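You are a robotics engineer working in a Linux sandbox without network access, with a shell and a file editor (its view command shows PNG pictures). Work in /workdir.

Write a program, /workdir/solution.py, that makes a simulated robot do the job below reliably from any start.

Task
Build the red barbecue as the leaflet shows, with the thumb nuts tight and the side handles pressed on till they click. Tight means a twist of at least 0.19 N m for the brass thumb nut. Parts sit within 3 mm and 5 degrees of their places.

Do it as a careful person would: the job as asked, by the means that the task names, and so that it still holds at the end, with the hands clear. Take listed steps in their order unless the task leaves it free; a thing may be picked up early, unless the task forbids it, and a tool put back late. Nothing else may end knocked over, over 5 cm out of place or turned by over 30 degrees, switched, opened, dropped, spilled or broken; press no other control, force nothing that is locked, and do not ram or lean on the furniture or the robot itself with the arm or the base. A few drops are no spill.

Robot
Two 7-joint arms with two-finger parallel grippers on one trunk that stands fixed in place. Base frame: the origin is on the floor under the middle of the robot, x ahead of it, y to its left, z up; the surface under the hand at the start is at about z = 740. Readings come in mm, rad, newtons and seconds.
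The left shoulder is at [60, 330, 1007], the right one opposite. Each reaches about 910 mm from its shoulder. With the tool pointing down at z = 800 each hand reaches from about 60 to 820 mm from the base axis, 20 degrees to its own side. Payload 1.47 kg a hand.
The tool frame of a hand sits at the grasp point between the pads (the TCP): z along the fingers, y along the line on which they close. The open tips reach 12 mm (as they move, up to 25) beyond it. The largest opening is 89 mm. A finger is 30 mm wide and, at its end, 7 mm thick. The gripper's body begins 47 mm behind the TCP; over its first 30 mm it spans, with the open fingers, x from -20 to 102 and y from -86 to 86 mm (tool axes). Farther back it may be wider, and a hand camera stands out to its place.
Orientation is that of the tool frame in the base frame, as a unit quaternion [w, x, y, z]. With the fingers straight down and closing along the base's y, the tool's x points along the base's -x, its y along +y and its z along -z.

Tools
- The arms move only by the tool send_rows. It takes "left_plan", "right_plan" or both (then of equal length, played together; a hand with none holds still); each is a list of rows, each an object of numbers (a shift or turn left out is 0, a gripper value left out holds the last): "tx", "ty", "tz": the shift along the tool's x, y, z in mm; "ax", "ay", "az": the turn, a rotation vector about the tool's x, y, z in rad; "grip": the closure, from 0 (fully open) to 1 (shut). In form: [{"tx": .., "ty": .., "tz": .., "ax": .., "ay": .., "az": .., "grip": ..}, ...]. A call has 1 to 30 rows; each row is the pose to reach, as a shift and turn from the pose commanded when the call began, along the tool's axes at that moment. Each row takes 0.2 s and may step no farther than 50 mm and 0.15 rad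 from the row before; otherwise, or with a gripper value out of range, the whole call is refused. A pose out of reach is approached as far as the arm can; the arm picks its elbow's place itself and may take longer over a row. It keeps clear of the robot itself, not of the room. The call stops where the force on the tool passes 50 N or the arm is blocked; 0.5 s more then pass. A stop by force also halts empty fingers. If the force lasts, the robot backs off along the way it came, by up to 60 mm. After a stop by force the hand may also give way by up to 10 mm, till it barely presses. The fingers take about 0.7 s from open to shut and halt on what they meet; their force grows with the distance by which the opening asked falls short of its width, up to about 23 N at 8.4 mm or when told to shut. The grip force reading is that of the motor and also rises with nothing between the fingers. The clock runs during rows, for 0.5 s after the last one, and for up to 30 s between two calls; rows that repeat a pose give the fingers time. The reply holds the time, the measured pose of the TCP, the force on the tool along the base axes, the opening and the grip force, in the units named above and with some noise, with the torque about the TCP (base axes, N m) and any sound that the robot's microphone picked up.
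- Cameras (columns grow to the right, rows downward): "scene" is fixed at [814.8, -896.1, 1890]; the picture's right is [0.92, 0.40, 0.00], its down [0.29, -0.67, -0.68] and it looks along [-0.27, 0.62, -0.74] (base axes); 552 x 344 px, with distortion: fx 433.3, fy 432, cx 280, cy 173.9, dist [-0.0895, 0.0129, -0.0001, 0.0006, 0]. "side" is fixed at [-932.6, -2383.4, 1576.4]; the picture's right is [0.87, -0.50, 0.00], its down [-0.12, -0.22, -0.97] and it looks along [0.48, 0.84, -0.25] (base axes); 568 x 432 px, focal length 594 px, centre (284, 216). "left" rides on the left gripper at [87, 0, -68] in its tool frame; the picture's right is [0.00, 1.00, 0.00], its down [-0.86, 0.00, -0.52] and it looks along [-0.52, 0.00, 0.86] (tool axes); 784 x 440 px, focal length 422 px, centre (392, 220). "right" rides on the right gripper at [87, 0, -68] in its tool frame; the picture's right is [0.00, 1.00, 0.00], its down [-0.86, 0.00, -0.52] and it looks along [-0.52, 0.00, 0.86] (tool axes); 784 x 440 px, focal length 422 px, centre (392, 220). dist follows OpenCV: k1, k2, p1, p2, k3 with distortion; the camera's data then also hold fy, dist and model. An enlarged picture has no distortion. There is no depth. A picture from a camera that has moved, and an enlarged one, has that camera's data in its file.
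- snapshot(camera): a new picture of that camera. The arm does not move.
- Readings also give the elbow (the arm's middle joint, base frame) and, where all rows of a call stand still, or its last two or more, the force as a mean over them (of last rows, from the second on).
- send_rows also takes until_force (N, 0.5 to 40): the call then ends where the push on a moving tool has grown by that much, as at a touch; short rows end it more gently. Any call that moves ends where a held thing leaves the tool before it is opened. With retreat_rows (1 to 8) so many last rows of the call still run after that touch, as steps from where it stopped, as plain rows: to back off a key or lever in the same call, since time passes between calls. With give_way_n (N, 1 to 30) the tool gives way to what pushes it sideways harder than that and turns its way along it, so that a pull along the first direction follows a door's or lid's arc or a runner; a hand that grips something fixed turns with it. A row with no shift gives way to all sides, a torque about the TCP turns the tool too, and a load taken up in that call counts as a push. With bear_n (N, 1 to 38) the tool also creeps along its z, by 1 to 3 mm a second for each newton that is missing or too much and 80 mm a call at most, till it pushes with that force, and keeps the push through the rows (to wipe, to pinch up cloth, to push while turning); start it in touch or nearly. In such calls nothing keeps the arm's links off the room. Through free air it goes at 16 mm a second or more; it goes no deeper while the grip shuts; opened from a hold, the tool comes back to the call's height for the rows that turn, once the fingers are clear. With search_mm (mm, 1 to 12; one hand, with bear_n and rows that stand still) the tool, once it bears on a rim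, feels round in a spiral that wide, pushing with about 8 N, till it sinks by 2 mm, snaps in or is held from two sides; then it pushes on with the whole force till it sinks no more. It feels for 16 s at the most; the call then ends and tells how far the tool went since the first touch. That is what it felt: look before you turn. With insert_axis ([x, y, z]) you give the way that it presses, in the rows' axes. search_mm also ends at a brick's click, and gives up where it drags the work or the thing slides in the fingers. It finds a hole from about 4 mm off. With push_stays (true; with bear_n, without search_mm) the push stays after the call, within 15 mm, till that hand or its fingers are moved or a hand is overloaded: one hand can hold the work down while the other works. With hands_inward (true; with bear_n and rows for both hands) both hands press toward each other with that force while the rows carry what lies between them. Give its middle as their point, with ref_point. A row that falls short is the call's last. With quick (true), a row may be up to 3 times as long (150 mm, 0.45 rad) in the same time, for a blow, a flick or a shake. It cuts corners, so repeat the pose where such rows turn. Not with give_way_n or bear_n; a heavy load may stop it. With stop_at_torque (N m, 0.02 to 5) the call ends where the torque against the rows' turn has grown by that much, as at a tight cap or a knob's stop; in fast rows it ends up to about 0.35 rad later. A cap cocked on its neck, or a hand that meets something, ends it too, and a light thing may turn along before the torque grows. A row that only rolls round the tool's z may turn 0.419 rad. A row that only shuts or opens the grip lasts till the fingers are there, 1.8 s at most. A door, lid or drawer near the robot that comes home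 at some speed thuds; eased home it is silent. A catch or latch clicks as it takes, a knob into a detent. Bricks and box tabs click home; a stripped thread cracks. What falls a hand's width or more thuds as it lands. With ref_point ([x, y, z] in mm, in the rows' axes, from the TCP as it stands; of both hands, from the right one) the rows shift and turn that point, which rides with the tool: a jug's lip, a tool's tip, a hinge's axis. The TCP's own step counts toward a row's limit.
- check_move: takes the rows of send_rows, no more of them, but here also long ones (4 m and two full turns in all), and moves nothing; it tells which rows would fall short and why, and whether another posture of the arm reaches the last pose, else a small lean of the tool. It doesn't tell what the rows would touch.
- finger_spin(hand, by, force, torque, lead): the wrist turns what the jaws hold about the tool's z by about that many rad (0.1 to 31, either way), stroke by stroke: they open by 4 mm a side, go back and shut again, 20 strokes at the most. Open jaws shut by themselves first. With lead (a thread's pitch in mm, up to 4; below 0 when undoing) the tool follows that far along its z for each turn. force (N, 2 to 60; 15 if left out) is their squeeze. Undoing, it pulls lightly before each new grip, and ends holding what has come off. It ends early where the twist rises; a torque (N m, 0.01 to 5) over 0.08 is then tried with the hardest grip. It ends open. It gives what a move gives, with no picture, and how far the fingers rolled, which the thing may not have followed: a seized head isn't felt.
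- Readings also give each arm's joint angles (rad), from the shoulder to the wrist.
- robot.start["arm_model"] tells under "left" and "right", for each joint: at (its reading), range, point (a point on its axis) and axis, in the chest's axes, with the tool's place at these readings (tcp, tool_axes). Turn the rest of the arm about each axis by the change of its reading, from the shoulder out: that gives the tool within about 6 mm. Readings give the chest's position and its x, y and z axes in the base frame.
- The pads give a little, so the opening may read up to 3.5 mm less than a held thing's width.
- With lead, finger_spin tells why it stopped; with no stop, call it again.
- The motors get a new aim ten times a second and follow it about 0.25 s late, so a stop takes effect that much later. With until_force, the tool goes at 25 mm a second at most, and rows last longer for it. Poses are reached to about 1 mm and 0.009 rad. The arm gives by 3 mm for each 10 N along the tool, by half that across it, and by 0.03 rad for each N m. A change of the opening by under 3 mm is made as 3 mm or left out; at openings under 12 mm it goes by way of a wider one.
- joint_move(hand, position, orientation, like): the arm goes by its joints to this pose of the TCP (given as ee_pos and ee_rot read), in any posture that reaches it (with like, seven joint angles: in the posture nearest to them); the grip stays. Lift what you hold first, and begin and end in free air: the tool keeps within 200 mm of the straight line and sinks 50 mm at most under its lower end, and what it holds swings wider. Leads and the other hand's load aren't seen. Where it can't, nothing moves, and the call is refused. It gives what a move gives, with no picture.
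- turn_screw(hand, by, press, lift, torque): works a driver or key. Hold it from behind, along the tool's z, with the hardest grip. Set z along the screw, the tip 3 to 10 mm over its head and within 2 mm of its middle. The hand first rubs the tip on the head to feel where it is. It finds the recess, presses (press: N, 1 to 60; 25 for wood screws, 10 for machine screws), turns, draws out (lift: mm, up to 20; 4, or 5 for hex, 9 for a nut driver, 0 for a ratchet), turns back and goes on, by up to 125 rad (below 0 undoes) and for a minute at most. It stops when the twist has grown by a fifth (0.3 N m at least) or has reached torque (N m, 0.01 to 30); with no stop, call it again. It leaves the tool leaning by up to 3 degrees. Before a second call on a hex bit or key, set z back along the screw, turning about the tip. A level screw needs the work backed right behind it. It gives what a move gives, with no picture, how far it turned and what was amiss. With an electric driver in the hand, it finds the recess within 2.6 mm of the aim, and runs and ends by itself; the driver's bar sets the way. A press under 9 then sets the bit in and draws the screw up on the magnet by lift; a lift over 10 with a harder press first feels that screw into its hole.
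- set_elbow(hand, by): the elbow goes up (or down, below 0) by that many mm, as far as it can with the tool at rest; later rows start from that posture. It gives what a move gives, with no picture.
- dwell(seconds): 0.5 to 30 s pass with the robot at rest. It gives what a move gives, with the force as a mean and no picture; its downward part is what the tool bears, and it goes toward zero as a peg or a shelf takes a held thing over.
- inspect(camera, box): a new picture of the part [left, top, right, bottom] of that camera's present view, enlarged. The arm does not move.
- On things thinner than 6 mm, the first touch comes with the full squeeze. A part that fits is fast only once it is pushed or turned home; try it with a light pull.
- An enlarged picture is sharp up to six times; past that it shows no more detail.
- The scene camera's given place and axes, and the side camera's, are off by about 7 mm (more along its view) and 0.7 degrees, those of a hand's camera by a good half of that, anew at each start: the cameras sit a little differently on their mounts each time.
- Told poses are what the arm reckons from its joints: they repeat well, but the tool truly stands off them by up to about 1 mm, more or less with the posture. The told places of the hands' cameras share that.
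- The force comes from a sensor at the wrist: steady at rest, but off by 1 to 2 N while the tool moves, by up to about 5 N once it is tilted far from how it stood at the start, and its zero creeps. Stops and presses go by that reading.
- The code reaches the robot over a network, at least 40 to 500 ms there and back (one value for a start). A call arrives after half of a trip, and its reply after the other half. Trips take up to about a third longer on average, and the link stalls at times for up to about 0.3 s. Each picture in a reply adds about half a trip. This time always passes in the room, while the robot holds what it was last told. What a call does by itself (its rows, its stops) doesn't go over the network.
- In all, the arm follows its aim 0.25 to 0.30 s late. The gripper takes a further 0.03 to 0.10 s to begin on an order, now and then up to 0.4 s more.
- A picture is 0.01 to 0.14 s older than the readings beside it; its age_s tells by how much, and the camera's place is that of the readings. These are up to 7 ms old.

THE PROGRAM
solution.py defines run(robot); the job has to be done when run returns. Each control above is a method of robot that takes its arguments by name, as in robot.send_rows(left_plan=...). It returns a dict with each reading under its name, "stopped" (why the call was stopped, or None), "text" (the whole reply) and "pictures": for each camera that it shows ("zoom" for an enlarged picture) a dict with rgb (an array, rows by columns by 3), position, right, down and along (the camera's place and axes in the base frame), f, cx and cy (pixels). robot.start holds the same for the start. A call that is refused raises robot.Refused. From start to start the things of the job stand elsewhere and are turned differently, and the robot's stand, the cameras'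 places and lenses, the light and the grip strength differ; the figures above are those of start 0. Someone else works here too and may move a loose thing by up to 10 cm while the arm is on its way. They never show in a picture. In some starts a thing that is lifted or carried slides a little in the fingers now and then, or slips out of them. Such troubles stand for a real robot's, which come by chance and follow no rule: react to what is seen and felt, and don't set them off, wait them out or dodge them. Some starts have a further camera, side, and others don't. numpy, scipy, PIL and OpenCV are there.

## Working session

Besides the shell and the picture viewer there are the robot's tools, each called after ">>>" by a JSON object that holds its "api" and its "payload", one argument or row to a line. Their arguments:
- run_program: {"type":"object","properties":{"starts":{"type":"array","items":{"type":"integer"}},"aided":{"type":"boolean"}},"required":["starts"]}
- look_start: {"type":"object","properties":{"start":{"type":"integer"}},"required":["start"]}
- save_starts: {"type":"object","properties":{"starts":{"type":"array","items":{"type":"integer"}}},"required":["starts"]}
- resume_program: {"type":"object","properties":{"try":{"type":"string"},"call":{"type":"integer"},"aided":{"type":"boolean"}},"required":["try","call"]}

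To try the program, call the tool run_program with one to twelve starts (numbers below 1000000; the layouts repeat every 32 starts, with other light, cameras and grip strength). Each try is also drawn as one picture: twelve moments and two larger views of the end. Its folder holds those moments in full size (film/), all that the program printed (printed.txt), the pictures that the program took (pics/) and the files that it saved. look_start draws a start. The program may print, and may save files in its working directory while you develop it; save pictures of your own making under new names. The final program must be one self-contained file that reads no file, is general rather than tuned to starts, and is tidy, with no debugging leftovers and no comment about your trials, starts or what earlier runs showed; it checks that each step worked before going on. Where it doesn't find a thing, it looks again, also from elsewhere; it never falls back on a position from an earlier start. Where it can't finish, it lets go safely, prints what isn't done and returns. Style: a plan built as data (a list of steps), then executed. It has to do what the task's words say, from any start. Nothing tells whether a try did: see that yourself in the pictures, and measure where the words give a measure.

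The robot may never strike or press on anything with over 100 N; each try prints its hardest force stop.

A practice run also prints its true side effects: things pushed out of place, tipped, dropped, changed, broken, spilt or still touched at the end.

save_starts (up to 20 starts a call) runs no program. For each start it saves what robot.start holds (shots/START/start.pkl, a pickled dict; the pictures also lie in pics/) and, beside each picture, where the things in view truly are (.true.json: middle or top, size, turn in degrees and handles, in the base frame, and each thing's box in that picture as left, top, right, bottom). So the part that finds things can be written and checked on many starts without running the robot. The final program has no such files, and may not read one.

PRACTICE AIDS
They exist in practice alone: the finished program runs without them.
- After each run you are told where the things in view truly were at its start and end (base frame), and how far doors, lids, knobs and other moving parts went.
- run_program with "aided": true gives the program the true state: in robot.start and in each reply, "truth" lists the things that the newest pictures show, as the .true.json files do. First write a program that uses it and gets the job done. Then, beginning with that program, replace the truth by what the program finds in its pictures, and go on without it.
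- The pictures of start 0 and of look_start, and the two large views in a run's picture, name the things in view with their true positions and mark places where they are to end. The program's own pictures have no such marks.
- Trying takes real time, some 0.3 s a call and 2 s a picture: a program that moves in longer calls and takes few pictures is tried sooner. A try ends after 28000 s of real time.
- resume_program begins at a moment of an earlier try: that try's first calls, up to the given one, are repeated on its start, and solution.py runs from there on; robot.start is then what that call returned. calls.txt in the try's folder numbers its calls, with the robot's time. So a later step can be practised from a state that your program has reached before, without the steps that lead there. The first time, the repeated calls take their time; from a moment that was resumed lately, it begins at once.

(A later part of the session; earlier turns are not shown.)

```bash
cd /workdir; cat src/80_fitter.py
```

```text
# ---------------------------------------------------------------------------------------------
# Taking and setting parts
# ---------------------------------------------------------------------------------------------

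TOLERANCE = 2.8


def misfit(part, seat, standoff=0.0):
    """How far the part is from its seat, or from the stretch of this length above it; a turn counts too."""
    seat = nearest_alike(part, seat)
    ends = np.array([part.model.low, part.model.high]) * (part.kind.turns > 0, 0, 0)
    shifts = carry(part.pose, ends) - carry(seat, ends)
    shifts[:, :2] = (shifts[:, :2] + shifts[:, :2].mean(0)) / 2
    shifts[:, 2] = (shifts[:, 2] - shifts[:, 2].clip(0, standoff)) * min(1, 12 / part.kind.lead)
    return max(np.linalg.norm(shifts, axis=1).max(), 35 * apart(part.pose, seat)[1])


def hover_height(part, place):
    """How high over its seat a part is clear of the firebox."""
    return max(TABLE_Z + FIREBOX.high[2] + 20 - place[2, 3], part.kind.lead + 20)


class Handler(Planner):
    """Moves parts."""

    def __init__(self, robot):
        super().__init__(robot)
        self.part = None        # the part that is being worked on
        self.source = None      # where a part was last taken from
        self.lookout = None     # the watching hand's pose, what it has to see, and its view before the part came

    def load(self, hand):
        """The part in the hand, with its pose brought up to date."""
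        part, in_hand = self.held[hand]
        part.pose = self.tool(hand) @ in_hand
        return part

    def tool_for(self, hand, place, height=0.0):
        """The tool pose that has the part in the hand so high over this place."""
        return raised(place, height) @ inverse(self.held[hand][1])

    def go(self, hand, *waypoints, **options):
        stop = self.move(hand, *waypoints, **options)
        if stop:
            raise Trouble(f"the {hand} hand was stopped: {stop}")

    def over(self, part, tool, height):
        """The tool pose, drawn back until the fingertips are so high over the part."""
        tips = carry(tool, gripper_model(round(part.kind.width), False).corners)
        return pose(self.way_up(tool, True) * (part.probes()[:, 2].max() - tips[:, 2].min() + height)) @ tool

    def measure(self, part, views, doubt, frame):
        """Finds where exactly a part is."""
        seen = locate(part, views, self.things(part), *doubt, frame)
        if not seen.convinces():
            raise Trouble(f"the {part.kind.name} isn't where it should be")
        part.pose = seen.pose

    def hover(self, hand, part, hold, opening):
        """Goes to above a hold on a resting part and measures the part; the hold counts as a miss for now."""
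        self.misses.append((hand, part.pose @ hold))
        self.grip(hand, opening)
        self.travel(hand, self.over(part, part.pose @ hold, 30 + 0.5 * max(part.radius() - 60, 0)), part.pose @ hold)
        self.measure(part, [self.snap(hand)], LYING, pose(part.middle()))
        self.misses[-1] = (hand, part.pose @ hold)

    def take(self, way):
        hand, part, kind = way.hand, way.part, way.part.kind
        part.pose = way.start
        self.hover(hand, part, way.hold, kind.width + PLAY + 4)
        tool, self.source = part.pose @ way.hold, part.pose
        if self.gap(part, tool, kind.width + PLAY + 4) < 1:
            self.grip(hand, kind.width + PLAY)
        self.go(hand, self.over(part, tool, 10))
        if self.move(hand, tool, step=4.0, until_force=6):
            if apart(self.tool(hand), tool)[0] > 3:
                raise Trouble(f"the fingers met something on their way round the {kind.name}")
            self.go(hand, raised(self.aim[hand], 1.5))
        self.grip(hand, 0)
        if not self.grips(hand, kind):
            raise Trouble(f"the fingers didn't close on the {kind.name}")
        self.held[hand] = (part, inverse(self.aim[hand]) @ part.pose)
        if not self.lift(hand):
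            raise Trouble(f"the {kind.name} doesn't come up")
        self.misses.pop()

    def lift(self, hand):
        """Lifts the part in the hand, or lets go of it if it is held back; tells whether it came up."""
        kind, way = self.load(hand).kind, self.way_up(self.aim[hand], False)
        height = max(kind.lead + 5, 20 + 15 * np.linalg.norm(way[:2]))
        stop = self.move(hand, pose(height * way) @ self.aim[hand], step=5.0, until_force=18 if kind is GRATE else 10)
        if stop and stop != "out of reach" and self.grips(hand, kind):
            self.let_go(hand)
        return hand in self.held and self.grips(hand, kind)

    def hand_over(self, way):
        """Has one hand pick a part up as it lies, and the other take it from there."""
        giver, hand, part = way.first.hand, way.hand, way.part
        self.take(way.first)
        self.travel(giver, self.tool_for(giver, way.first.end), self.tool_for(giver, way.first.end))
        self.grip(hand, part.kind.width + 2 * PLAY)
        tool = self.load(giver).pose @ way.hold
        if not self.follow(hand, tool @ STAND_BACK, tool, True):
            raise Trouble(f"the {hand} arm has no clear way to the other")
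        self.go(hand, tool @ flat(0, 0, -45))
        seen = locate(part, [self.snap(hand)], [], *PASSED, part.pose @ pose(part.model.middle))
        if not (seen.convinces() and self.grips(giver, part.kind)):
            self.go(hand, tool @ STAND_BACK)
            raise Trouble(f"the {part.kind.name} isn't held out as it should be")
        self.held[giver], tool = (part, inverse(self.tool(giver)) @ seen.pose), seen.pose @ way.hold
        if not self.move(hand, tool @ flat(0, 0, -30), tool, step=4.0, until_force=6):
            self.grip(hand, 0)
        passed = self.grips(hand, part.kind)
        if passed:
            self.held[hand] = (part, inverse(self.aim[hand]) @ seen.pose)
            self.let_go(giver)
        self.go(giver if passed else hand, self.aim[giver if passed else hand] @ STAND_BACK, step=20.0)
        if not passed:
            raise Trouble(f"the fingers didn't close on the {part.kind.name}")

    def grips(self, hand, kind):
        return -4.5 < self.opening(hand) - kind.width < 2

    def let_go(self, hand):
        part = self.load(hand)
        self.grip(hand, part.kind.width + PLAY)
        del self.held[hand]

    def rise_from(self, hand, part):
        stop = self.move(hand, self.over(part, self.aim[hand], 30), step=5.0, until_force=25)
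        if stop and stop != "out of reach":
            raise Trouble(f"the {hand} hand was stopped: {stop}")

    def touch_top(self, hand, part, press):
        """Sets the shut fingertips on a part's top."""
        self.hover(hand, part, press @ flat(0, 0, -40), 0)
        tool = part.pose @ press
        self.misses[-1] = (hand, tool)
        self.go(hand, tool @ flat(0, 0, -40), tool @ flat(0, 0, -8), step=5.0, until_force=8)
        if not self.move(hand, tool @ flat(0, 0, 12), step=1.2, until_force=4):
            raise Trouble(f"the fingertips didn't meet the {part.kind.name}")

    def leave_top(self, hand):
        clear = raised(self.aim[hand], 14)
        self.go(hand, clear, clear @ flat(0, 0, -30), step=10.0)

    def drag(self, way):
        """Slides a part over the table."""
        self.touch_top(way.hand, way.part, way.hold)
        pressing, slide = raised(self.aim[way.hand], -3.5), way.end @ inverse(way.start)
        self.go(way.hand, pressing, slide @ pressing, step=6.0)
        self.leave_top(way.hand)
        way.part.pose = slide @ way.part.pose

    def put_down(self, hand, place):
        """Sets the part in the hand on the table."""
        part = self.held[hand][0]
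        self.travel(hand, self.tool_for(hand, place, 30), self.tool_for(hand, place))
        if not self.move(hand, self.tool_for(hand, place, -40), step=2.5, until_force=4):
            raise Trouble(f"the {part.kind.name} didn't come to rest on the table")
        self.let_go(hand)
        self.rise_from(hand, part)
        part.pose, part.rough = on_table(part, part.pose), tilt_of(part.pose) > 0.1

    def post_lookout(self, way):
        """Takes the other hand to where its camera will tell most about the part at the end of the way."""
        hand, other, tool = way.hand, OTHER[way.hand], way.end @ way.hold
        part, blockers = way.part.at(way.end), self.things(way.part)
        gripper = Thing(gripper_model(round(way.part.kind.width), True), tool)
        frame, hover = pose(part.middle()), hover_height(way.part, way.end)
        lever = np.array([1, 1, 1, part.radius(), part.radius(), part.radius() * (way.part.kind.turns > 0) + 1e-3])

        def knowledge(sight):
            points, tangents = visible_edges(part, sight, blockers, 60)
            if not len(points):
                return 0.0
            motion = sight.motion(points, tangents, frame)[2] / sight.scale(points) / lever
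            return motion.T @ motion

        fingers = Thing(gripper_model(round(way.part.kind.width), False), tool)
        known = knowledge(Sight(tool @ CAMERA_IN_TOOL, [fingers])) + 0.1 * np.eye(6)

        def fault(sight):
            seen = knowledge(Sight(sight.camera, [sight.grippers[0], gripper]))
            doubt = np.sqrt(np.diag(np.linalg.inv(known + seen))[:6 if way.part.kind.turns else 5].sum())
            return 3 * doubt + np.linalg.norm(sight.camera[:3, 3] - frame[:3, 3]) / 500

        self.lookout = None
        for aside in (0, 120 * SIDE[other]):
            stance, _ = self.viewpoint(other, part.middle() + (0, aside, hover / 3), (300 + part.radius() / 2, 480),
                                       fault, other_poses=[tool, raised(tool, hover), raised(tool, hover + 50)])
            if stance is not None:
                self.travel(other, stance)
                zone = surroundings(np.vstack([part.probes(), part.probes() + UP * hover]), 40)
                self.lookout = (stance, zone, self.snap(other, zone))
                return

    def watch(self, hand):
        """Pictures of the work at the firebox, from this hand and from the lookout."""
        views = [self.snap(hand)]
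        if self.lookout and self.follow(OTHER[hand], self.lookout[0]):
            views.append(self.snap(OTHER[hand], self.lookout[1]))
        if not self.register(views, True):
            raise Trouble("the firebox isn't where it was")
        for view in views[1:]:
            view.before = self.lookout[2]
        return views

    def measure_load(self, hand, doubt):
        part = self.load(hand)
        if not self.grips(hand, part.kind):
            raise Trouble(f"the {part.kind.name} isn't in the fingers any more")
        self.measure(part, self.watch(hand), doubt, self.tool(hand) @ flat(0, 0, 15))
        self.held[hand] = (part, inverse(self.tool(hand)) @ part.pose)

    def height_over(self, hand, place):
        return (self.load(hand).middle() - self.load(hand).at(place).middle())[2]

    def push(self, hand, force, rows, **options):
        """Bears straight down with this force."""
        self.send(hand, [self.aim[hand]] * rows, bear_n=force, insert_axis=(-self.aim[hand][2, :3]).tolist(), **options)

    def present(self, hand, place):
        """Holds the part over a place and measures it there; twice if it has slid so that it has to be turned."""
        part, height = self.load(hand), hover_height(self.load(hand), place)
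        for _ in range(2):
            self.travel(hand, self.tool_for(hand, place, height), self.tool_for(hand, place))
            self.measure_load(hand, IN_HAND)
            if best_posture(hand, self.tool_for(hand, place, height))[0] is not None:
                return
            place = self.stance(hand, part, place, inverse(self.held[hand][1]))[1]
            if place is None:
                return

    def seat(self, hand, seat, standoff):
        """Lines the part in the hand up by sight, and lowers it to at most the standoff over a seat in the firebox."""
        part = self.load(hand)
        self.misses.append((hand, self.tool_for(hand, self.firebox.pose @ seat)))
        self.present(hand, self.firebox.pose @ seat)
        for attempt in range(4):
            place = nearest_alike(part, self.firebox.pose @ seat)
            if self.gap(part, self.tool_for(hand, place), part.kind.width) < -1.5:
                break
            entry = part.kind.lead + 4
            self.go(hand, self.tool_for(hand, place, max(self.height_over(hand, place), entry)), step=10.0)
            if not self.move(hand, self.tool_for(hand, place, entry), step=5.0, until_force=8):
                self.move(hand, self.tool_for(hand, place, -8), step=1.2, until_force=7)
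            if attempt and standoff + 1.5 < self.height_over(hand, place) < entry:
                self.push(hand, 9.0, 2, search_mm=3)
            self.measure_load(hand, SETTLED)
            if misfit(part, self.firebox.pose @ seat, standoff) < TOLERANCE:
                self.misses.pop()
                return
            rise = max(entry - self.height_over(hand, place), 5)
            self.go(hand, raised(self.aim[hand], rise), step=4.0, until_force=18)
        raise Trouble(f"the {part.kind.name} doesn't go into its seat")


# ---------------------------------------------------------------------------------------------
# Fastening parts
# ---------------------------------------------------------------------------------------------

NUT_TORQUE = 0.2
NUT_OPENING = 29.0
STROKE = 0.3                # to either side; with the following, that keeps the fingers clear of brackets and burner
STROKE_TIPS = (-6, 0, 67)   # where the middle of the fingertips is, from the point on the table under the stud
BRISK, SLOW = 5, 12         # the rows that a stroke takes


def stroke(axis, heading, lean, rows):
    """The tool poses of a stroke that turns a nut about this axis on the table."""
    tips = STROKE_TIPS + 15 * np.sin(lean) * UP
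    tool = pointing_down(tips, heading, lean * np.cos(heading)) @ flat(0, 0, -fingertip(NUT.width))
    return [axis @ flat(0, 0, 0, angle) @ tool for angle in np.linspace(STROKE, -STROKE, rows + 1)]


def least_lean(hand, axis):
    """How far the hand has to lean to reach a nut on this axis."""
    for lean in np.arange(7) * 0.05:
        if all(best_posture(hand, tool)[1] < 0.8 for tool in stroke(axis, 0.0, lean, 2)):
            return lean
    return np.inf


class Fastener(Handler):
    """Turns the nuts and presses the handles."""

    def stud_under(self, place):
        return flat(*place[:2, 3], TABLE_Z, yaw_of(self.firebox.pose))

    def turners(self, place):
        """The hands that can best turn a nut at this place."""
        leans = {hand: [least_lean(hand, raised(self.stud_under(place), rise)) for rise in (0, 60)] for hand in HANDS}
        return tuple(hand for hand in HANDS if leans[hand] <= min(leans.values()))

    def start_thread(self, hand):
        """Turns the nut in the hand into its thread, until it holds against a light pull."""
        axis = self.stud_under(self.load(hand).pose)
        pressing = raised(self.aim[hand], -1.2)

        def turned(angle):
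            return axis @ flat(0, 0, 0, angle) @ inverse(axis) @ pressing

        for angle in (0.2, 0.3, 0.3):
            self.go(hand, turned(angle), turned(-angle), step=2.0, turn=0.1)
            if self.move(hand, raised(turned(-angle), 6), step=0.6, until_force=3):
                return
            self.go(hand, raised(turned(angle), 6))
        raise Trouble("the thumb nut doesn't take the thread")

    def stroke_poses(self, hand, axis, rows):
        return stroke(axis, 0.0 if self.aim[hand][:3, 0] @ axis[:3, 0] > 0 else np.pi, least_lean(hand, axis), rows)

    def strokes(self, hand, axis, rows, count, **options):
        """Turns the nut on this axis with so many strokes; tells whether its twist stopped them."""
        forth = self.stroke_poses(hand, axis, rows)
        if not np.allclose(self.aim[hand], forth[0]):
            self.go(hand, forth[0], step=4.0)
        openings = np.repeat([0, NUT_OPENING] * count, len(forth))
        stop = self.send(hand, (forth + forth[::-1]) * count, openings, **options)
        if stop:
            self.grip(hand, NUT_OPENING)
        if stop and "torque" not in stop:
            raise Trouble(f"turning the nut was stopped: {stop}")
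        return bool(stop)

    def screw(self, hand, part):
        """Runs the nut between the open fingers down its stud and tightens it."""
        axis = self.stud_under(part.pose)
        for _ in range(60):
            if (self.strokes(hand, axis, BRISK, 2, stop_at_torque=NUT_TORQUE)
                    and self.strokes(hand, axis, SLOW, 1, stop_at_torque=NUT_TORQUE)):
                self.strokes(hand, axis, BRISK, 2)
                self.go(hand, self.stroke_poses(hand, axis, 2)[1])
                part.fastened = True
                return
        raise Trouble("the nut doesn't come tight")

    def reach_round(self, part):
        """Puts the open fingers of a hand round a nut on its stud; tells which hand."""
        axis, hand = self.stud_under(part.pose), self.turners(part.pose)[0]
        tool = stroke(axis, 0.0, least_lean(hand, axis), 2)[1]
        self.travel(hand, self.over(part, tool, 30), tool)
        self.grip(hand, NUT_OPENING)
        self.go(hand, tool, step=4.0, until_force=6)
        return hand

    def click(self, hand, part, forces):
        """Pushes the part down with these forces in turn until it clicks."""
        for force in forces:
            if not part.fastened:
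                self.push(hand, force, 6)
                part.fastened = "snap" in self.heard or "click" in self.heard

    def press(self, part):
        """Presses a part home that rests on its pegs."""
        _, hand, press = min(((cost + self.effort(hand, part, part.pose @ press, 0, MOST_COST), hand, press)
                              for cost, press in presses_of(part.kind) for hand in HANDS), key=lambda choice: choice[0])
        self.touch_top(hand, part, press)
        self.click(hand, part, (20.0, 34.0))
        part.fastened = True
        self.leave_top(hand)
        return hand
```

```bash
cd /workdir; cat src/25_finding.py src/15_models.py; cat tmp/s1.py tmp/ed.py
```

```text
# ---------------------------------------------------------------------------------------------
# Finding things by their colours
# ---------------------------------------------------------------------------------------------

def silhouette(view, things, grow=0):
    """The pixels that these things cover."""
    mask = np.zeros(view.size[::-1], np.uint8)
    for thing in things:
        key = (id(thing.model), (inverse(view.camera) @ thing.pose).round(3).tobytes())
        if key not in view.images:
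            solids = [carry(thing.pose, solid.reshape(-1, 3)) for solid in thing.model.solids]
            view.images[key] = [cv2.convexHull(view.pixels(corners).clip(-3e4, 3e4).round().astype(np.int32))
                                for corners in solids if carry(inverse(view.camera), corners)[:, 2].max() > 5]
        for outline in view.images[key]:
            cv2.fillConvexPoly(mask, outline, 1)
    return cv2.dilate(mask, np.ones((2 * grow + 1,) * 2, np.uint8)) > 0


def tones(view, table, covers):
    """How far each pixel is grey, dark and brass, compared with the wood of the table."""
    if "tones" not in view.images:
        red, green, blue = np.log(cv2.GaussianBlur(view.rgb.astype(np.float32), (0, 0), 1.0) + 6).transpose(2, 0, 1)
        cool, yellow, light = blue - red, green - (red + blue) / 2, (red + green + blue) / 3
        bare = silhouette(view, [table]) & ~silhouette(view, [*view.grippers, *covers], 4)
        if bare.sum() < 2000:
            bare[:] = True
        counts, steps = np.histogram(cool[bare], np.arange(-1.2, 0.5, 0.02))
        counts = ndimage.gaussian_filter1d(counts.astype(float), 1.5)
        warmest = np.flatnonzero((counts == ndimage.maximum_filter1d(counts, 7)) & (counts > 0.4 * counts.max()))[0]
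        wood = np.float32(bare & (np.abs(cool - steps[warmest] - 0.04) < 0.1))

        def above_wood(channel):
            usual = np.median(channel[wood > 0])
            return channel - usual - cv2.blur((channel - usual) * wood, (90, 90)) / (cv2.blur(wood, (90, 90)) + 0.05)

        cool, yellow, light = above_wood(cool), above_wood(yellow), light - np.median(light[wood > 0])
        shares = np.dstack([(cool - 0.06) / 0.09, (-light - 0.45) / 0.3, (yellow - 0.07) / 0.06])
        view.images["tones"] = np.uint8(255 * shares.clip(0, 1))
    return view.images["tones"] / np.float32(255)


class Chart:
    """A map of one level, into which the views are merged."""

    def __init__(self, height, centre, half, cell=2.0):
        self.cell, self.corner = cell, np.asarray(centre[:2]) - half
        xs, ys = (self.corner[axis] + np.arange(0, 2 * half[axis], cell) for axis in (0, 1))
        self.points = np.dstack(np.broadcast_arrays(xs[:, None], ys, height))

    def flattened(self, view, image):
        return sample(image.astype(np.float32), view.pixels(self.points), cv2.BORDER_CONSTANT)

    def merged(self, views, covers, layer):
        """The mean of each view's layer where nothing covers it, steep views counting most; else 0."""
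        total, seen = 0.0, 0.01
        for view in views:
            rays = view.camera[:3, 3] - self.points
            free = cv2.erode(self.flattened(view, ~silhouette(view, [*view.grippers, *covers], 2)), None)
            weight = free * (rays[..., 2] ** 2 / (rays * rays).sum(2)) ** 3
            total, seen = total + layer(view) * weight, seen + weight
        return np.float32(total / seen)

    def tone(self, views, table, covers, tone):
        """1 where the level has the tone, -1 where it is bare."""
        def layer(view):
            grey, dark, brass = self.flattened(view, tones(view, table, covers)).transpose(2, 0, 1)
            wood = (1 - grey) * (1 - brass)
            return {"steel": grey * (1 - 0.7 * dark) - wood, "black": grey * dark - wood, "brass": 2 * brass}[tone]
        return self.merged(views, covers, layer)

    def edges(self, views, covers):
        """The direction of the level's edges, as two maps of a vector of twice their angle."""
        return self.merged(views, covers, lambda view: edge_directions(
            self.flattened(view, view.colours(0.6)), 1.5, view.grain).transpose(2, 0, 1))

    def stencil(self, model, yaw, band):
        """How far each cell round the model's middle is from the model, seen from above."""
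        radius = int((np.linalg.norm((model.high - model.middle)[:2]) + band + 4) / self.cell) + 1
        outside = np.ones((2 * radius + 1,) * 2, np.uint8)
        for solid in model.solids:
            corners = carry(flat(0, 0, 0, yaw), solid.reshape(-1, 3) - model.middle)[:, 1::-1] / self.cell + radius
            cv2.fillConvexPoly(outside, cv2.convexHull((corners * 16).astype(np.int32)), 0, shift=4)
        return cv2.distanceTransform(outside, cv2.DIST_L2, 3) * self.cell

    def best_places(self, model, yaws, score, least, count):
        """The best scores, and the poses on the table that have them; score gives a map for each yaw."""
        peaks = [np.zeros((0, 4))]
        for turn, yaw in enumerate(yaws):
            scores = score(yaw)
            cells = np.argwhere((scores == cv2.dilate(scores, np.ones((7, 7)))) & (scores > least))
            peaks.append(np.c_[scores[tuple(cells.T)], np.full(len(cells), turn), cells])
        peaks, places = np.vstack(peaks), []
        peaks = peaks[np.argsort(-peaks[:, 0])]
        for rank, (value, turn, *cell) in enumerate(peaks):
            beside = (np.abs(peaks[:rank, 2:] - cell) < 4).all(1)
            if not (beside & (np.abs(wrap(peaks[:rank, 1] - turn, len(yaws))) < 3)).any():
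                middle = flat(*(self.corner + np.array(cell) * self.cell), TABLE_Z, yaws[int(turn)])
                places.append((value, middle @ flat(*-model.middle[:2])))
            if len(places) == count:
                break
        return places

    def places_by_tone(self, model, yaws, tone, band, count):
        """Where the model has the tone and the band round it doesn't."""
        def score(yaw):
            gap = self.stencil(model, yaw, band)
            within, around = (correlate(tone, zone / zone.sum()) for zone in (gap == 0, (gap > 3) & (gap <= 3 + band)))
            return np.minimum(within - around, 4 * within + 0.5) / 2
        return self.best_places(model, yaws, score, 0.25, count)

    def places_by_outline(self, model, yaws, edges, count):
        """Where the model's outline runs along edges."""
        def score(yaw):
            outline = edge_directions(np.float32(self.stencil(model, yaw, 6) == 0)[..., None], 1.5, 0.1)
            return sum(correlate(edges[axis], outline[..., axis]) for axis in (0, 1)) / np.hypot(*outline.T).sum()
        return self.best_places(model, yaws, score, 0.1, count)


def correlate(chart, stencil):
    return cv2.filter2D(chart, -1, np.float32(stencil), borderType=cv2.BORDER_CONSTANT)


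def brass_spots(views, table, covers, known, centre, half, cell):
    """The middles of the spaces in this box that are brass in the most views, the surest first; known nuts apart."""
    points = centre + grid(*((size, cell) for size in half))
    points = points.reshape(len(points), -1, 3)
    score = 0.0
    for view in views:
        brass = tones(view, table, covers)[..., 2] * ~silhouette(view, [part for part in known if part.kind is NUT], 3)
        brass = cv2.GaussianBlur(brass, (0, 0), 4 * view.scale_at(centre[2]))
        score += sample(brass, view.pixels(points), cv2.BORDER_CONSTANT)
    score *= points[..., 2] > TABLE_Z
    while score.max() > 0:
        near = np.linalg.norm(points - points.reshape(-1, 3)[score.argmax()], axis=2) < 35
        yield points[near & (score >= 0.9 * score.max())].mean(0)
        score[near] = 0


def nut_at(head):
    return flat(*head) @ flat(0, 0, -NUT_HEAD)


def over_table(table, points, margin):
    return (np.abs(carry(inverse(table.pose), points)[..., :2]) < TABLE.high[:2] - margin).all(-1)


def on_table(thing, place):
    """The place, raised or lowered until the thing touches the table."""
    return raised(place, TABLE_Z - carry(place, thing.model.corners)[:, 2].min())


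def settled(thing):
    """The thing's pose; if that nearly stands on the table, or a post in its board, the one that does."""
    level = TABLE_Z + BOARD_HOLES[0][2, 3] * (thing.model is POST.model)
    standing = flat(*thing.pose[:2, 3], level, yaw_of(thing.pose))
    return standing if tilt_of(thing.pose) < 0.04 and thing.pose[2, 3] < level + 4 else thing.pose


ON_TABLE = np.array([5.0, 5.0, 0.5, 0.004, 0.004, 0.08])


def find_lying(kind, count, views, table, covers, centre, half):
    """The poses of up to so many parts of this kind that rest on the table, the surest first."""
    model = kind.model
    chart = Chart(TABLE_Z + (kind.seen_at or 0.6 * model.high[2]), centre, half)
    length = model.high[0] - model.low[0]
    yaws = np.arange(0, 2 * np.pi / kind.turns, np.pi / max(24, length // 6)) if kind.turns else [0.0]
    tone = chart.tone(views, table, covers, kind.tone) * over_table(table, chart.points, 0)
    places = chart.places_by_tone(model, yaws, tone, 6, 3 * count + 5)
    if kind is NUT:
        heads = [carry(place, (0, 0, kind.seen_at)) for _, place in places[:count]]
        return [nut_at(next(brass_spots([view for view in views if view.shows(head[None], covers)[0]] or views,
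                                        table, covers, [], head, (20, 20, 20), 2), head)) for head in heads]
    spread = ON_TABLE * (1, 1, 1, 1, 1, kind.turns > 0)
    fits = [(score, fit(Thing(model, place), views, covers, spread, (4, 2, 1))) for score, place in places]
    found = []
    for score, result in sorted(fits, key=lambda pair: -pair[0] * pair[1].match ** 2):
        thing = Thing(model, result.pose)
        if result.match > 0.35 and score * result.match > 0.2 and clearance(thing, found, 1.0) >= 1.0:
            found.append(thing)
    return [settled(thing) for thing in found[:count]]


def find_board(views, covers, centre, half):
    """The fit of the board that the posts stand in."""
    chart = Chart(TABLE_Z + 14, centre, half)
    places = chart.places_by_outline(BOARD, np.arange(60) * np.pi / 60, chart.edges(views, covers), 6)
    stand = joined(Thing(BOARD, np.eye(4)), *(Thing(POST.model, hole) for hole in BOARD_HOLES))
    poses = [place @ turn for _, place in places for turn in (np.eye(4), HALF_TURN)]
    return best_fit(stand, poses, views, covers, ON_TABLE, (3, 1.5))


def fit_nut(centre, views, blockers):
    """The fit of a nut that rests in any attitude with its head at about this point."""
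    def tried(head, sway=0.25):
        nut = Thing(NUT.model, head @ flat(0, 0, -NUT_HEAD))
        starts = [nut.pose] + scan(nut, views, [], grid((8, 2), (8, 2), (12, 2), 0, 0, 0), 2.0, pose(centre), 1)
        return best_fit(nut, starts, views, blockers, (3, 3, 3, sway, sway, sway), (2.5, 1.5, 0.8, 0.4), head)

    level = tried(pose(centre), 0.002)
    best = max((tried(flat(*centre, heading) @ pose(turn=(0, tilt, 0))) for tilt in (0.6, 1.57)
                for heading in np.arange(8) * np.pi / 4), key=Fit.merit)
    best = best if abs(np.sin(tilt_of(best.pose))) > 0.2 and best.match > level.match + 0.02 else level
    overturned = tried(best.pose @ pose((0, 0, NUT_HEAD), (np.pi, 0, 0)), 0.002 if best is level else 0.25)
    collar_shows = tilt_of(overturned.pose) > 2 and overturned.match > 0.87 * best.match
    return overturned if collar_shows or overturned.match > best.match else best


# ---------------------------------------------------------------------------------------------
# The barbecue, the things around it and the gripper
# ---------------------------------------------------------------------------------------------

BAYS = (118.0, 0.0, -118.0)
STUD_X, STUD_TOP, BURNER_SEAT, TAB = 82.6, 67.0, 56.0, 3.0
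NUT_HEIGHT, NUT_COLLAR, NUT_HEAD = 16.0, 4.7, 10.3


def firebox_model():
    """x runs from the knobs to the back; the origin is on the table under the middle of the body."""
    bevel = (3.0, 4.5)
    end = [block(127, 130.5, -177, 177, 46, 102), block(117.9, 130.5, -175.2, 175.2, 102, 104.8),
           *repeated([guide(1, -20, 20, 126.2, 130.2, 104.8, 113.2, *bevel)], 1, BAYS),
           *repeated([prism(0, [(-1.9, 104.8), (1.9, 104.8), (1.9, 108), (0.6, 112), (-0.6, 112), (-1.9, 108)],
                            117.9, 130.5)], 1, (-59, 59)),
           *mirrored([guide(0, 100, 130.5, 175.2, 180.2, 104.8, 113.2, *bevel)], 1),
           *repeated(mirrored([block(102, 127, 18.1, 34.1, 77.5, 81), guide(0, 102, 127, 28, 34.1, 81, 90.2, *bevel),
                               guide(1, 18.1, 28, 114, 127, 81, 90.2, *bevel)], 1), 1, BAYS)]
    bay = [block(STUD_X - 12.7, STUD_X + 12.7, -12.7, 12.7, 46, BURNER_SEAT), *peg(3, BURNER_SEAT, STUD_TOP, STUD_X, 0),
           block(-91.8, -82, -10.1, 10.1, 46, BURNER_SEAT), lying_rod(0, 3.8, -127, -112, 0, 65.5),
           *mirrored([guide(0, -91.8, -82, 10.1, 17, 46, 72.2, *bevel)], 1)]
    side = [block(-130.5, 130.5, 177, 180.2, 46, 104.8), block(6.3, 17.7, 19.3, 98.7, 46, 59.5),
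            *repeated(peg(2.8, 59.5, 68.7, 12, 0), 1, (29, 89)), block(-49.5, 49.5, 180.2, 221.6, 76, 79),
            *repeated(peg(4, 79, 90.2, 0, 209), 0, (-35, 35)), rod(11.1, 71.4, 105, 112, 192)]
    body = [block(-130.5, 130.5, -180.2, 180.2, 42, 46), block(-158.6, -130.5, -178.8, 178.8, 38, 98)]
    marks = mirrored([ring(7.8, 105, 112, 192)], 1) + [ring(radius, 71.3, -102, -212) for radius in (23.4, 27.8)]
    return Model(body + mirrored(end, 0) + repeated(bay, 1, BAYS) + mirrored(side, 1), marks, 2.0)


def peg(radius, low, high, x, y):
    return [rod(radius, low, high - 1.2, x, y), rod(radius, high - 1.2, high, x, y, radius - 1.2)]


def fingertip(opening):
    """How far the fingertips reach beyond the grasp point."""
    return 24.9 - 0.00256 * (opening - 18) ** 2


@functools.cache
def gripper_model(opening, whole):
    """The fingers and their body in the tool frame; if whole, also the camera and the wrist."""
    tip, half = fingertip(opening), opening / 2
    elbow_y, elbow_z = np.interp(opening, (0, 27, 53, 89), (49, 61, 71, 82)), -42 - 0.29 * opening
    finger = [block(-15, 15, half, half + 6.5, tip - 42, tip), block(-15, 15, half, half + 12.5, tip - 44, tip - 11),
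              prism(0, [(half, tip - 40), (half + 15, tip - 40), (elbow_y + 5, elbow_z + 4),
                        (elbow_y + 5, elbow_z - 12), (half, elbow_z - 12)], -19, 19)]
    solids = mirrored(finger, 1) + [block(-35, 35, -49, 49, -150, -45)]
    if whole:
        solids += [block(-58, -35, -35, 35, -116, -80), block(35, 106, -45, 45, -110, -58), rod(52, -300, -150)]
    return Model(solids, spacing=6.0)


FIREBOX = firebox_model()
KNOBS = Model([*repeated([lying_rod(0, 17, -180, -158.6, 0, 68)], 1, BAYS), lying_rod(1, 7, 178.8, 208, -144, 66),
               rod(28, 66, 71.3, -102, -212), *mirrored(mirrored([rod(12, 0, 42, 105, 155)], 0), 1)], spacing=6.0)
TABLE = Model([block(-375, 375, -600, 600, -30, 0)], spacing=30.0)
WALL_AND_SHELF = Model([block(378, 480, -700, 700, 0, 900), block(-800, 380, 620, 700, 0, 900)], spacing=40.0)
LEAFLET = Model([prism(1, [(0, 1), (166, 300), (168, 299), (2, 0)], -210, 210), block(2, 194, -210, 210, 0, 1)],
                spacing=4.0)
BOARD = Model([block(-120, 120, -50, 50, 0, 14), *repeated([rod(2.4, 14, 22, -39, 25)], 0, (-56, 0, 56))], spacing=2.0)
BOARD_HOLES = (flat(90, 25, 4), flat(90, -25, 4))
PEDESTAL = Model([rod(72, 0, 330)], spacing=15.0)


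@dataclass(eq=False)
class Kind:
    """A kind of part.  Its origin is on its underside, its x along its length."""
    name: str
    count: int
    model: Model
    tone: str
    turns: int          # in how many directions it looks the same; 0 if it is round
    width: float        # between the fingers
    sides: tuple        # the heights between which the fingers may hold it
    holds: tuple        # where along its length they may, the best place first
    lead: float         # how far it goes down from the first touch to its seat
    seen_at: float = 0  # the height at which it shows best from above, if not its middle


def burner_model():
    def section(x, half):
        return prism(0, half + [(-y, z) for y, z in half[::-1]], x, x)[0]

    neck = np.array([section(-14.8, [(13.9, 0), (14, 2.7), (13.9, TAB)]),
                     section(-32.1, [(5, 1.5), (9.3, 9.4), (5, 17.7)])])
    ports = repeated(mirrored([block(-41.9, -40.1, 5.8, 7.6, 14, 16.7)], 1), 0, -6 * np.arange(18))
    return Model([block(-14.8, 15, -14, 14, 0, TAB), neck, lying_rod(0, 9.1, -157, -32.1, 0, 9.4),
                  lying_rod(0, 9.6, -186, -157, 0, 9.4)], [ring(3.5, TAB), patch(-181, -163, -3, 3, 19.4)], 1.3, ports)


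BURNER = Kind("burner", 3, burner_model(), "steel", 1, 18.0, (2, 18), (-70, -95, -55), 17.0)
NUT = Kind("thumb nut", 3, Model([rod(2.9, -0.1, 0), rod(7.7, 0, NUT_COLLAR), rod(12, NUT_COLLAR, NUT_HEIGHT)],
                                 [ring(2.9, NUT_HEIGHT)], 0.8), "brass", 0, 24.0, (6, NUT_HEIGHT), (0,), 9.0, 18.0)
CHANNEL = Kind("flame channel", 2, Model(
    [block(-45, 45, -6.5, 6.5, 0, 14)],
    mirrored([ring(3.2, 14, 30)], 0) + repeated([patch(-1.5, 1.5, -0.7, 0.7, 14)], 0, np.arange(-21, 22, 6)), 1.0,
    mirrored([rod(3.2, -0.1, 0, 30)], 0)), "steel", 2, 13.0, (3, 14), (0, -15, 15, -30, 30), 10.0)
TENT = Kind("heat tent", 3, Model(mirrored([prism(0, [(0, 20), (27, 8.6), (26, 7.9), (0, 18.9)], -113, 113),
                                            block(-113, 113, 26, 27, 0, 8.6)], 1), spacing=2.0),
            "black", 2, 54.0, (1.5, 8.6), (0, -15, 15), 10.0)
GRATE = Kind("grate", 3, Model(
    mirrored([block(118.5, 125, -56, 56, 0, 13)], 0)
    + repeated([block(-118.5, 118.5, -3, 3, 0, 13)], 1, np.arange(-2, 3) * 26.5), spacing=2.0),
    "black", 2, 59.0, (2, 13), (0,), 9.0)
HANDLE = Kind("side handle", 2, Model(
    [block(-56, 56, -11, 11, 0, 13), prism(0, [(-12.2, 14), (12.2, 14), (12.2, 19.8), (11.3, 21.9), (9.2, 22.8),
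                                               (-9.2, 22.8), (-11.3, 21.9), (-12.2, 19.8)], -57.4, 57.4)],
    details=mirrored([rod(4.3, -0.1, 0, 35)], 0)), "black", 2, 24.4, (10, 20), (0, -20, 20, -40, 40), 12.0)
CUP = Kind("grease cup", 1, Model([rod(19, 0, 3, top_radius=22), rod(22, 3, 24), rod(25.5, 24, 26), rod(22, 26, 42)],
                                  [ring(21, 42)], 1.0),
           "steel", 0, 44.0, (28, 42), (0,), 24.0)
POST = Kind("rack post", 2, Model([rod(4.5, 0, 1.5, top_radius=6), rod(6, 1.5, 108), rod(3.6, 108, 121.5),
                                   rod(3.6, 121.5, 124, top_radius=1.6)], spacing=1.0),
            "steel", 0, 12.0, (68, 108), (0,), 31.0, 116.0)
RACK = Kind("warming rack", 1, Model(
    mirrored([rod(9.4, 0, 16, 192), block(179, 183.4, -28, 28, 0, 16)], 0)
    + [lying_rod(0, 2, -179, 179, 13 * index, 14) for index in range(-2, 3)], mirrored([ring(4.2, 16, 192)], 0)),
    "steel", 2, 56.0, (5, 16), (0,), 17.0, 13.0)
KINDS = (NUT, GRATE, TENT, RACK, BURNER, HANDLE, CUP, CHANNEL, POST)
exec(open('/workdir/dev/offb.py').read())
b = builder_at('044_start304', 370); nut = [p for p in b.parts if p.kind is NUT and not p.step][0]
print(tw(nut.pose), nut.pose[:3, 2], 'table', tw(b.table.pose), carry(inverse(b.table.pose), nut.middle()))
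print([(nm(b, t), round(clearance(nut, [t], 80))) for t in b.obstacles(nut) if clearance(nut, [t], 80) < 80])
for hand in HANDS:
    ok = [(round(c, 2), round(np.arcsin(h[2, 0]), 2), round(b.stance(hand, nut, nut.pose, h)[0], 2)) for c, h in holds_of(NUT)]
    ok = [o for o in ok if np.isfinite(o[2])]; print(hand, len(ok), sorted(ok, key=lambda o: o[0] + o[2])[:12])
t0 = time.time(); w = b.righting_way(nut, 14); print(w.cost, time.time() - t0)
print([h[:3, 3].round() for h in itertools.islice(b.free_spots(nut, 0.26), 0, 32, 4)])
def sub(f,a,b,n=1):
    f='/workdir/'+f; s=open(f).read(); assert a in s,(f,a); open(f,'w').write(s.replace(a,b) if n==0 else s.replace(a,b,n))
def between(f,a,b,new):
    f='/workdir/'+f; s=open(f).read(); i=s.index(a); j=s.index(b,i+1) if b else len(s); open(f,'w').write(s[:i]+new+s[j:])
```

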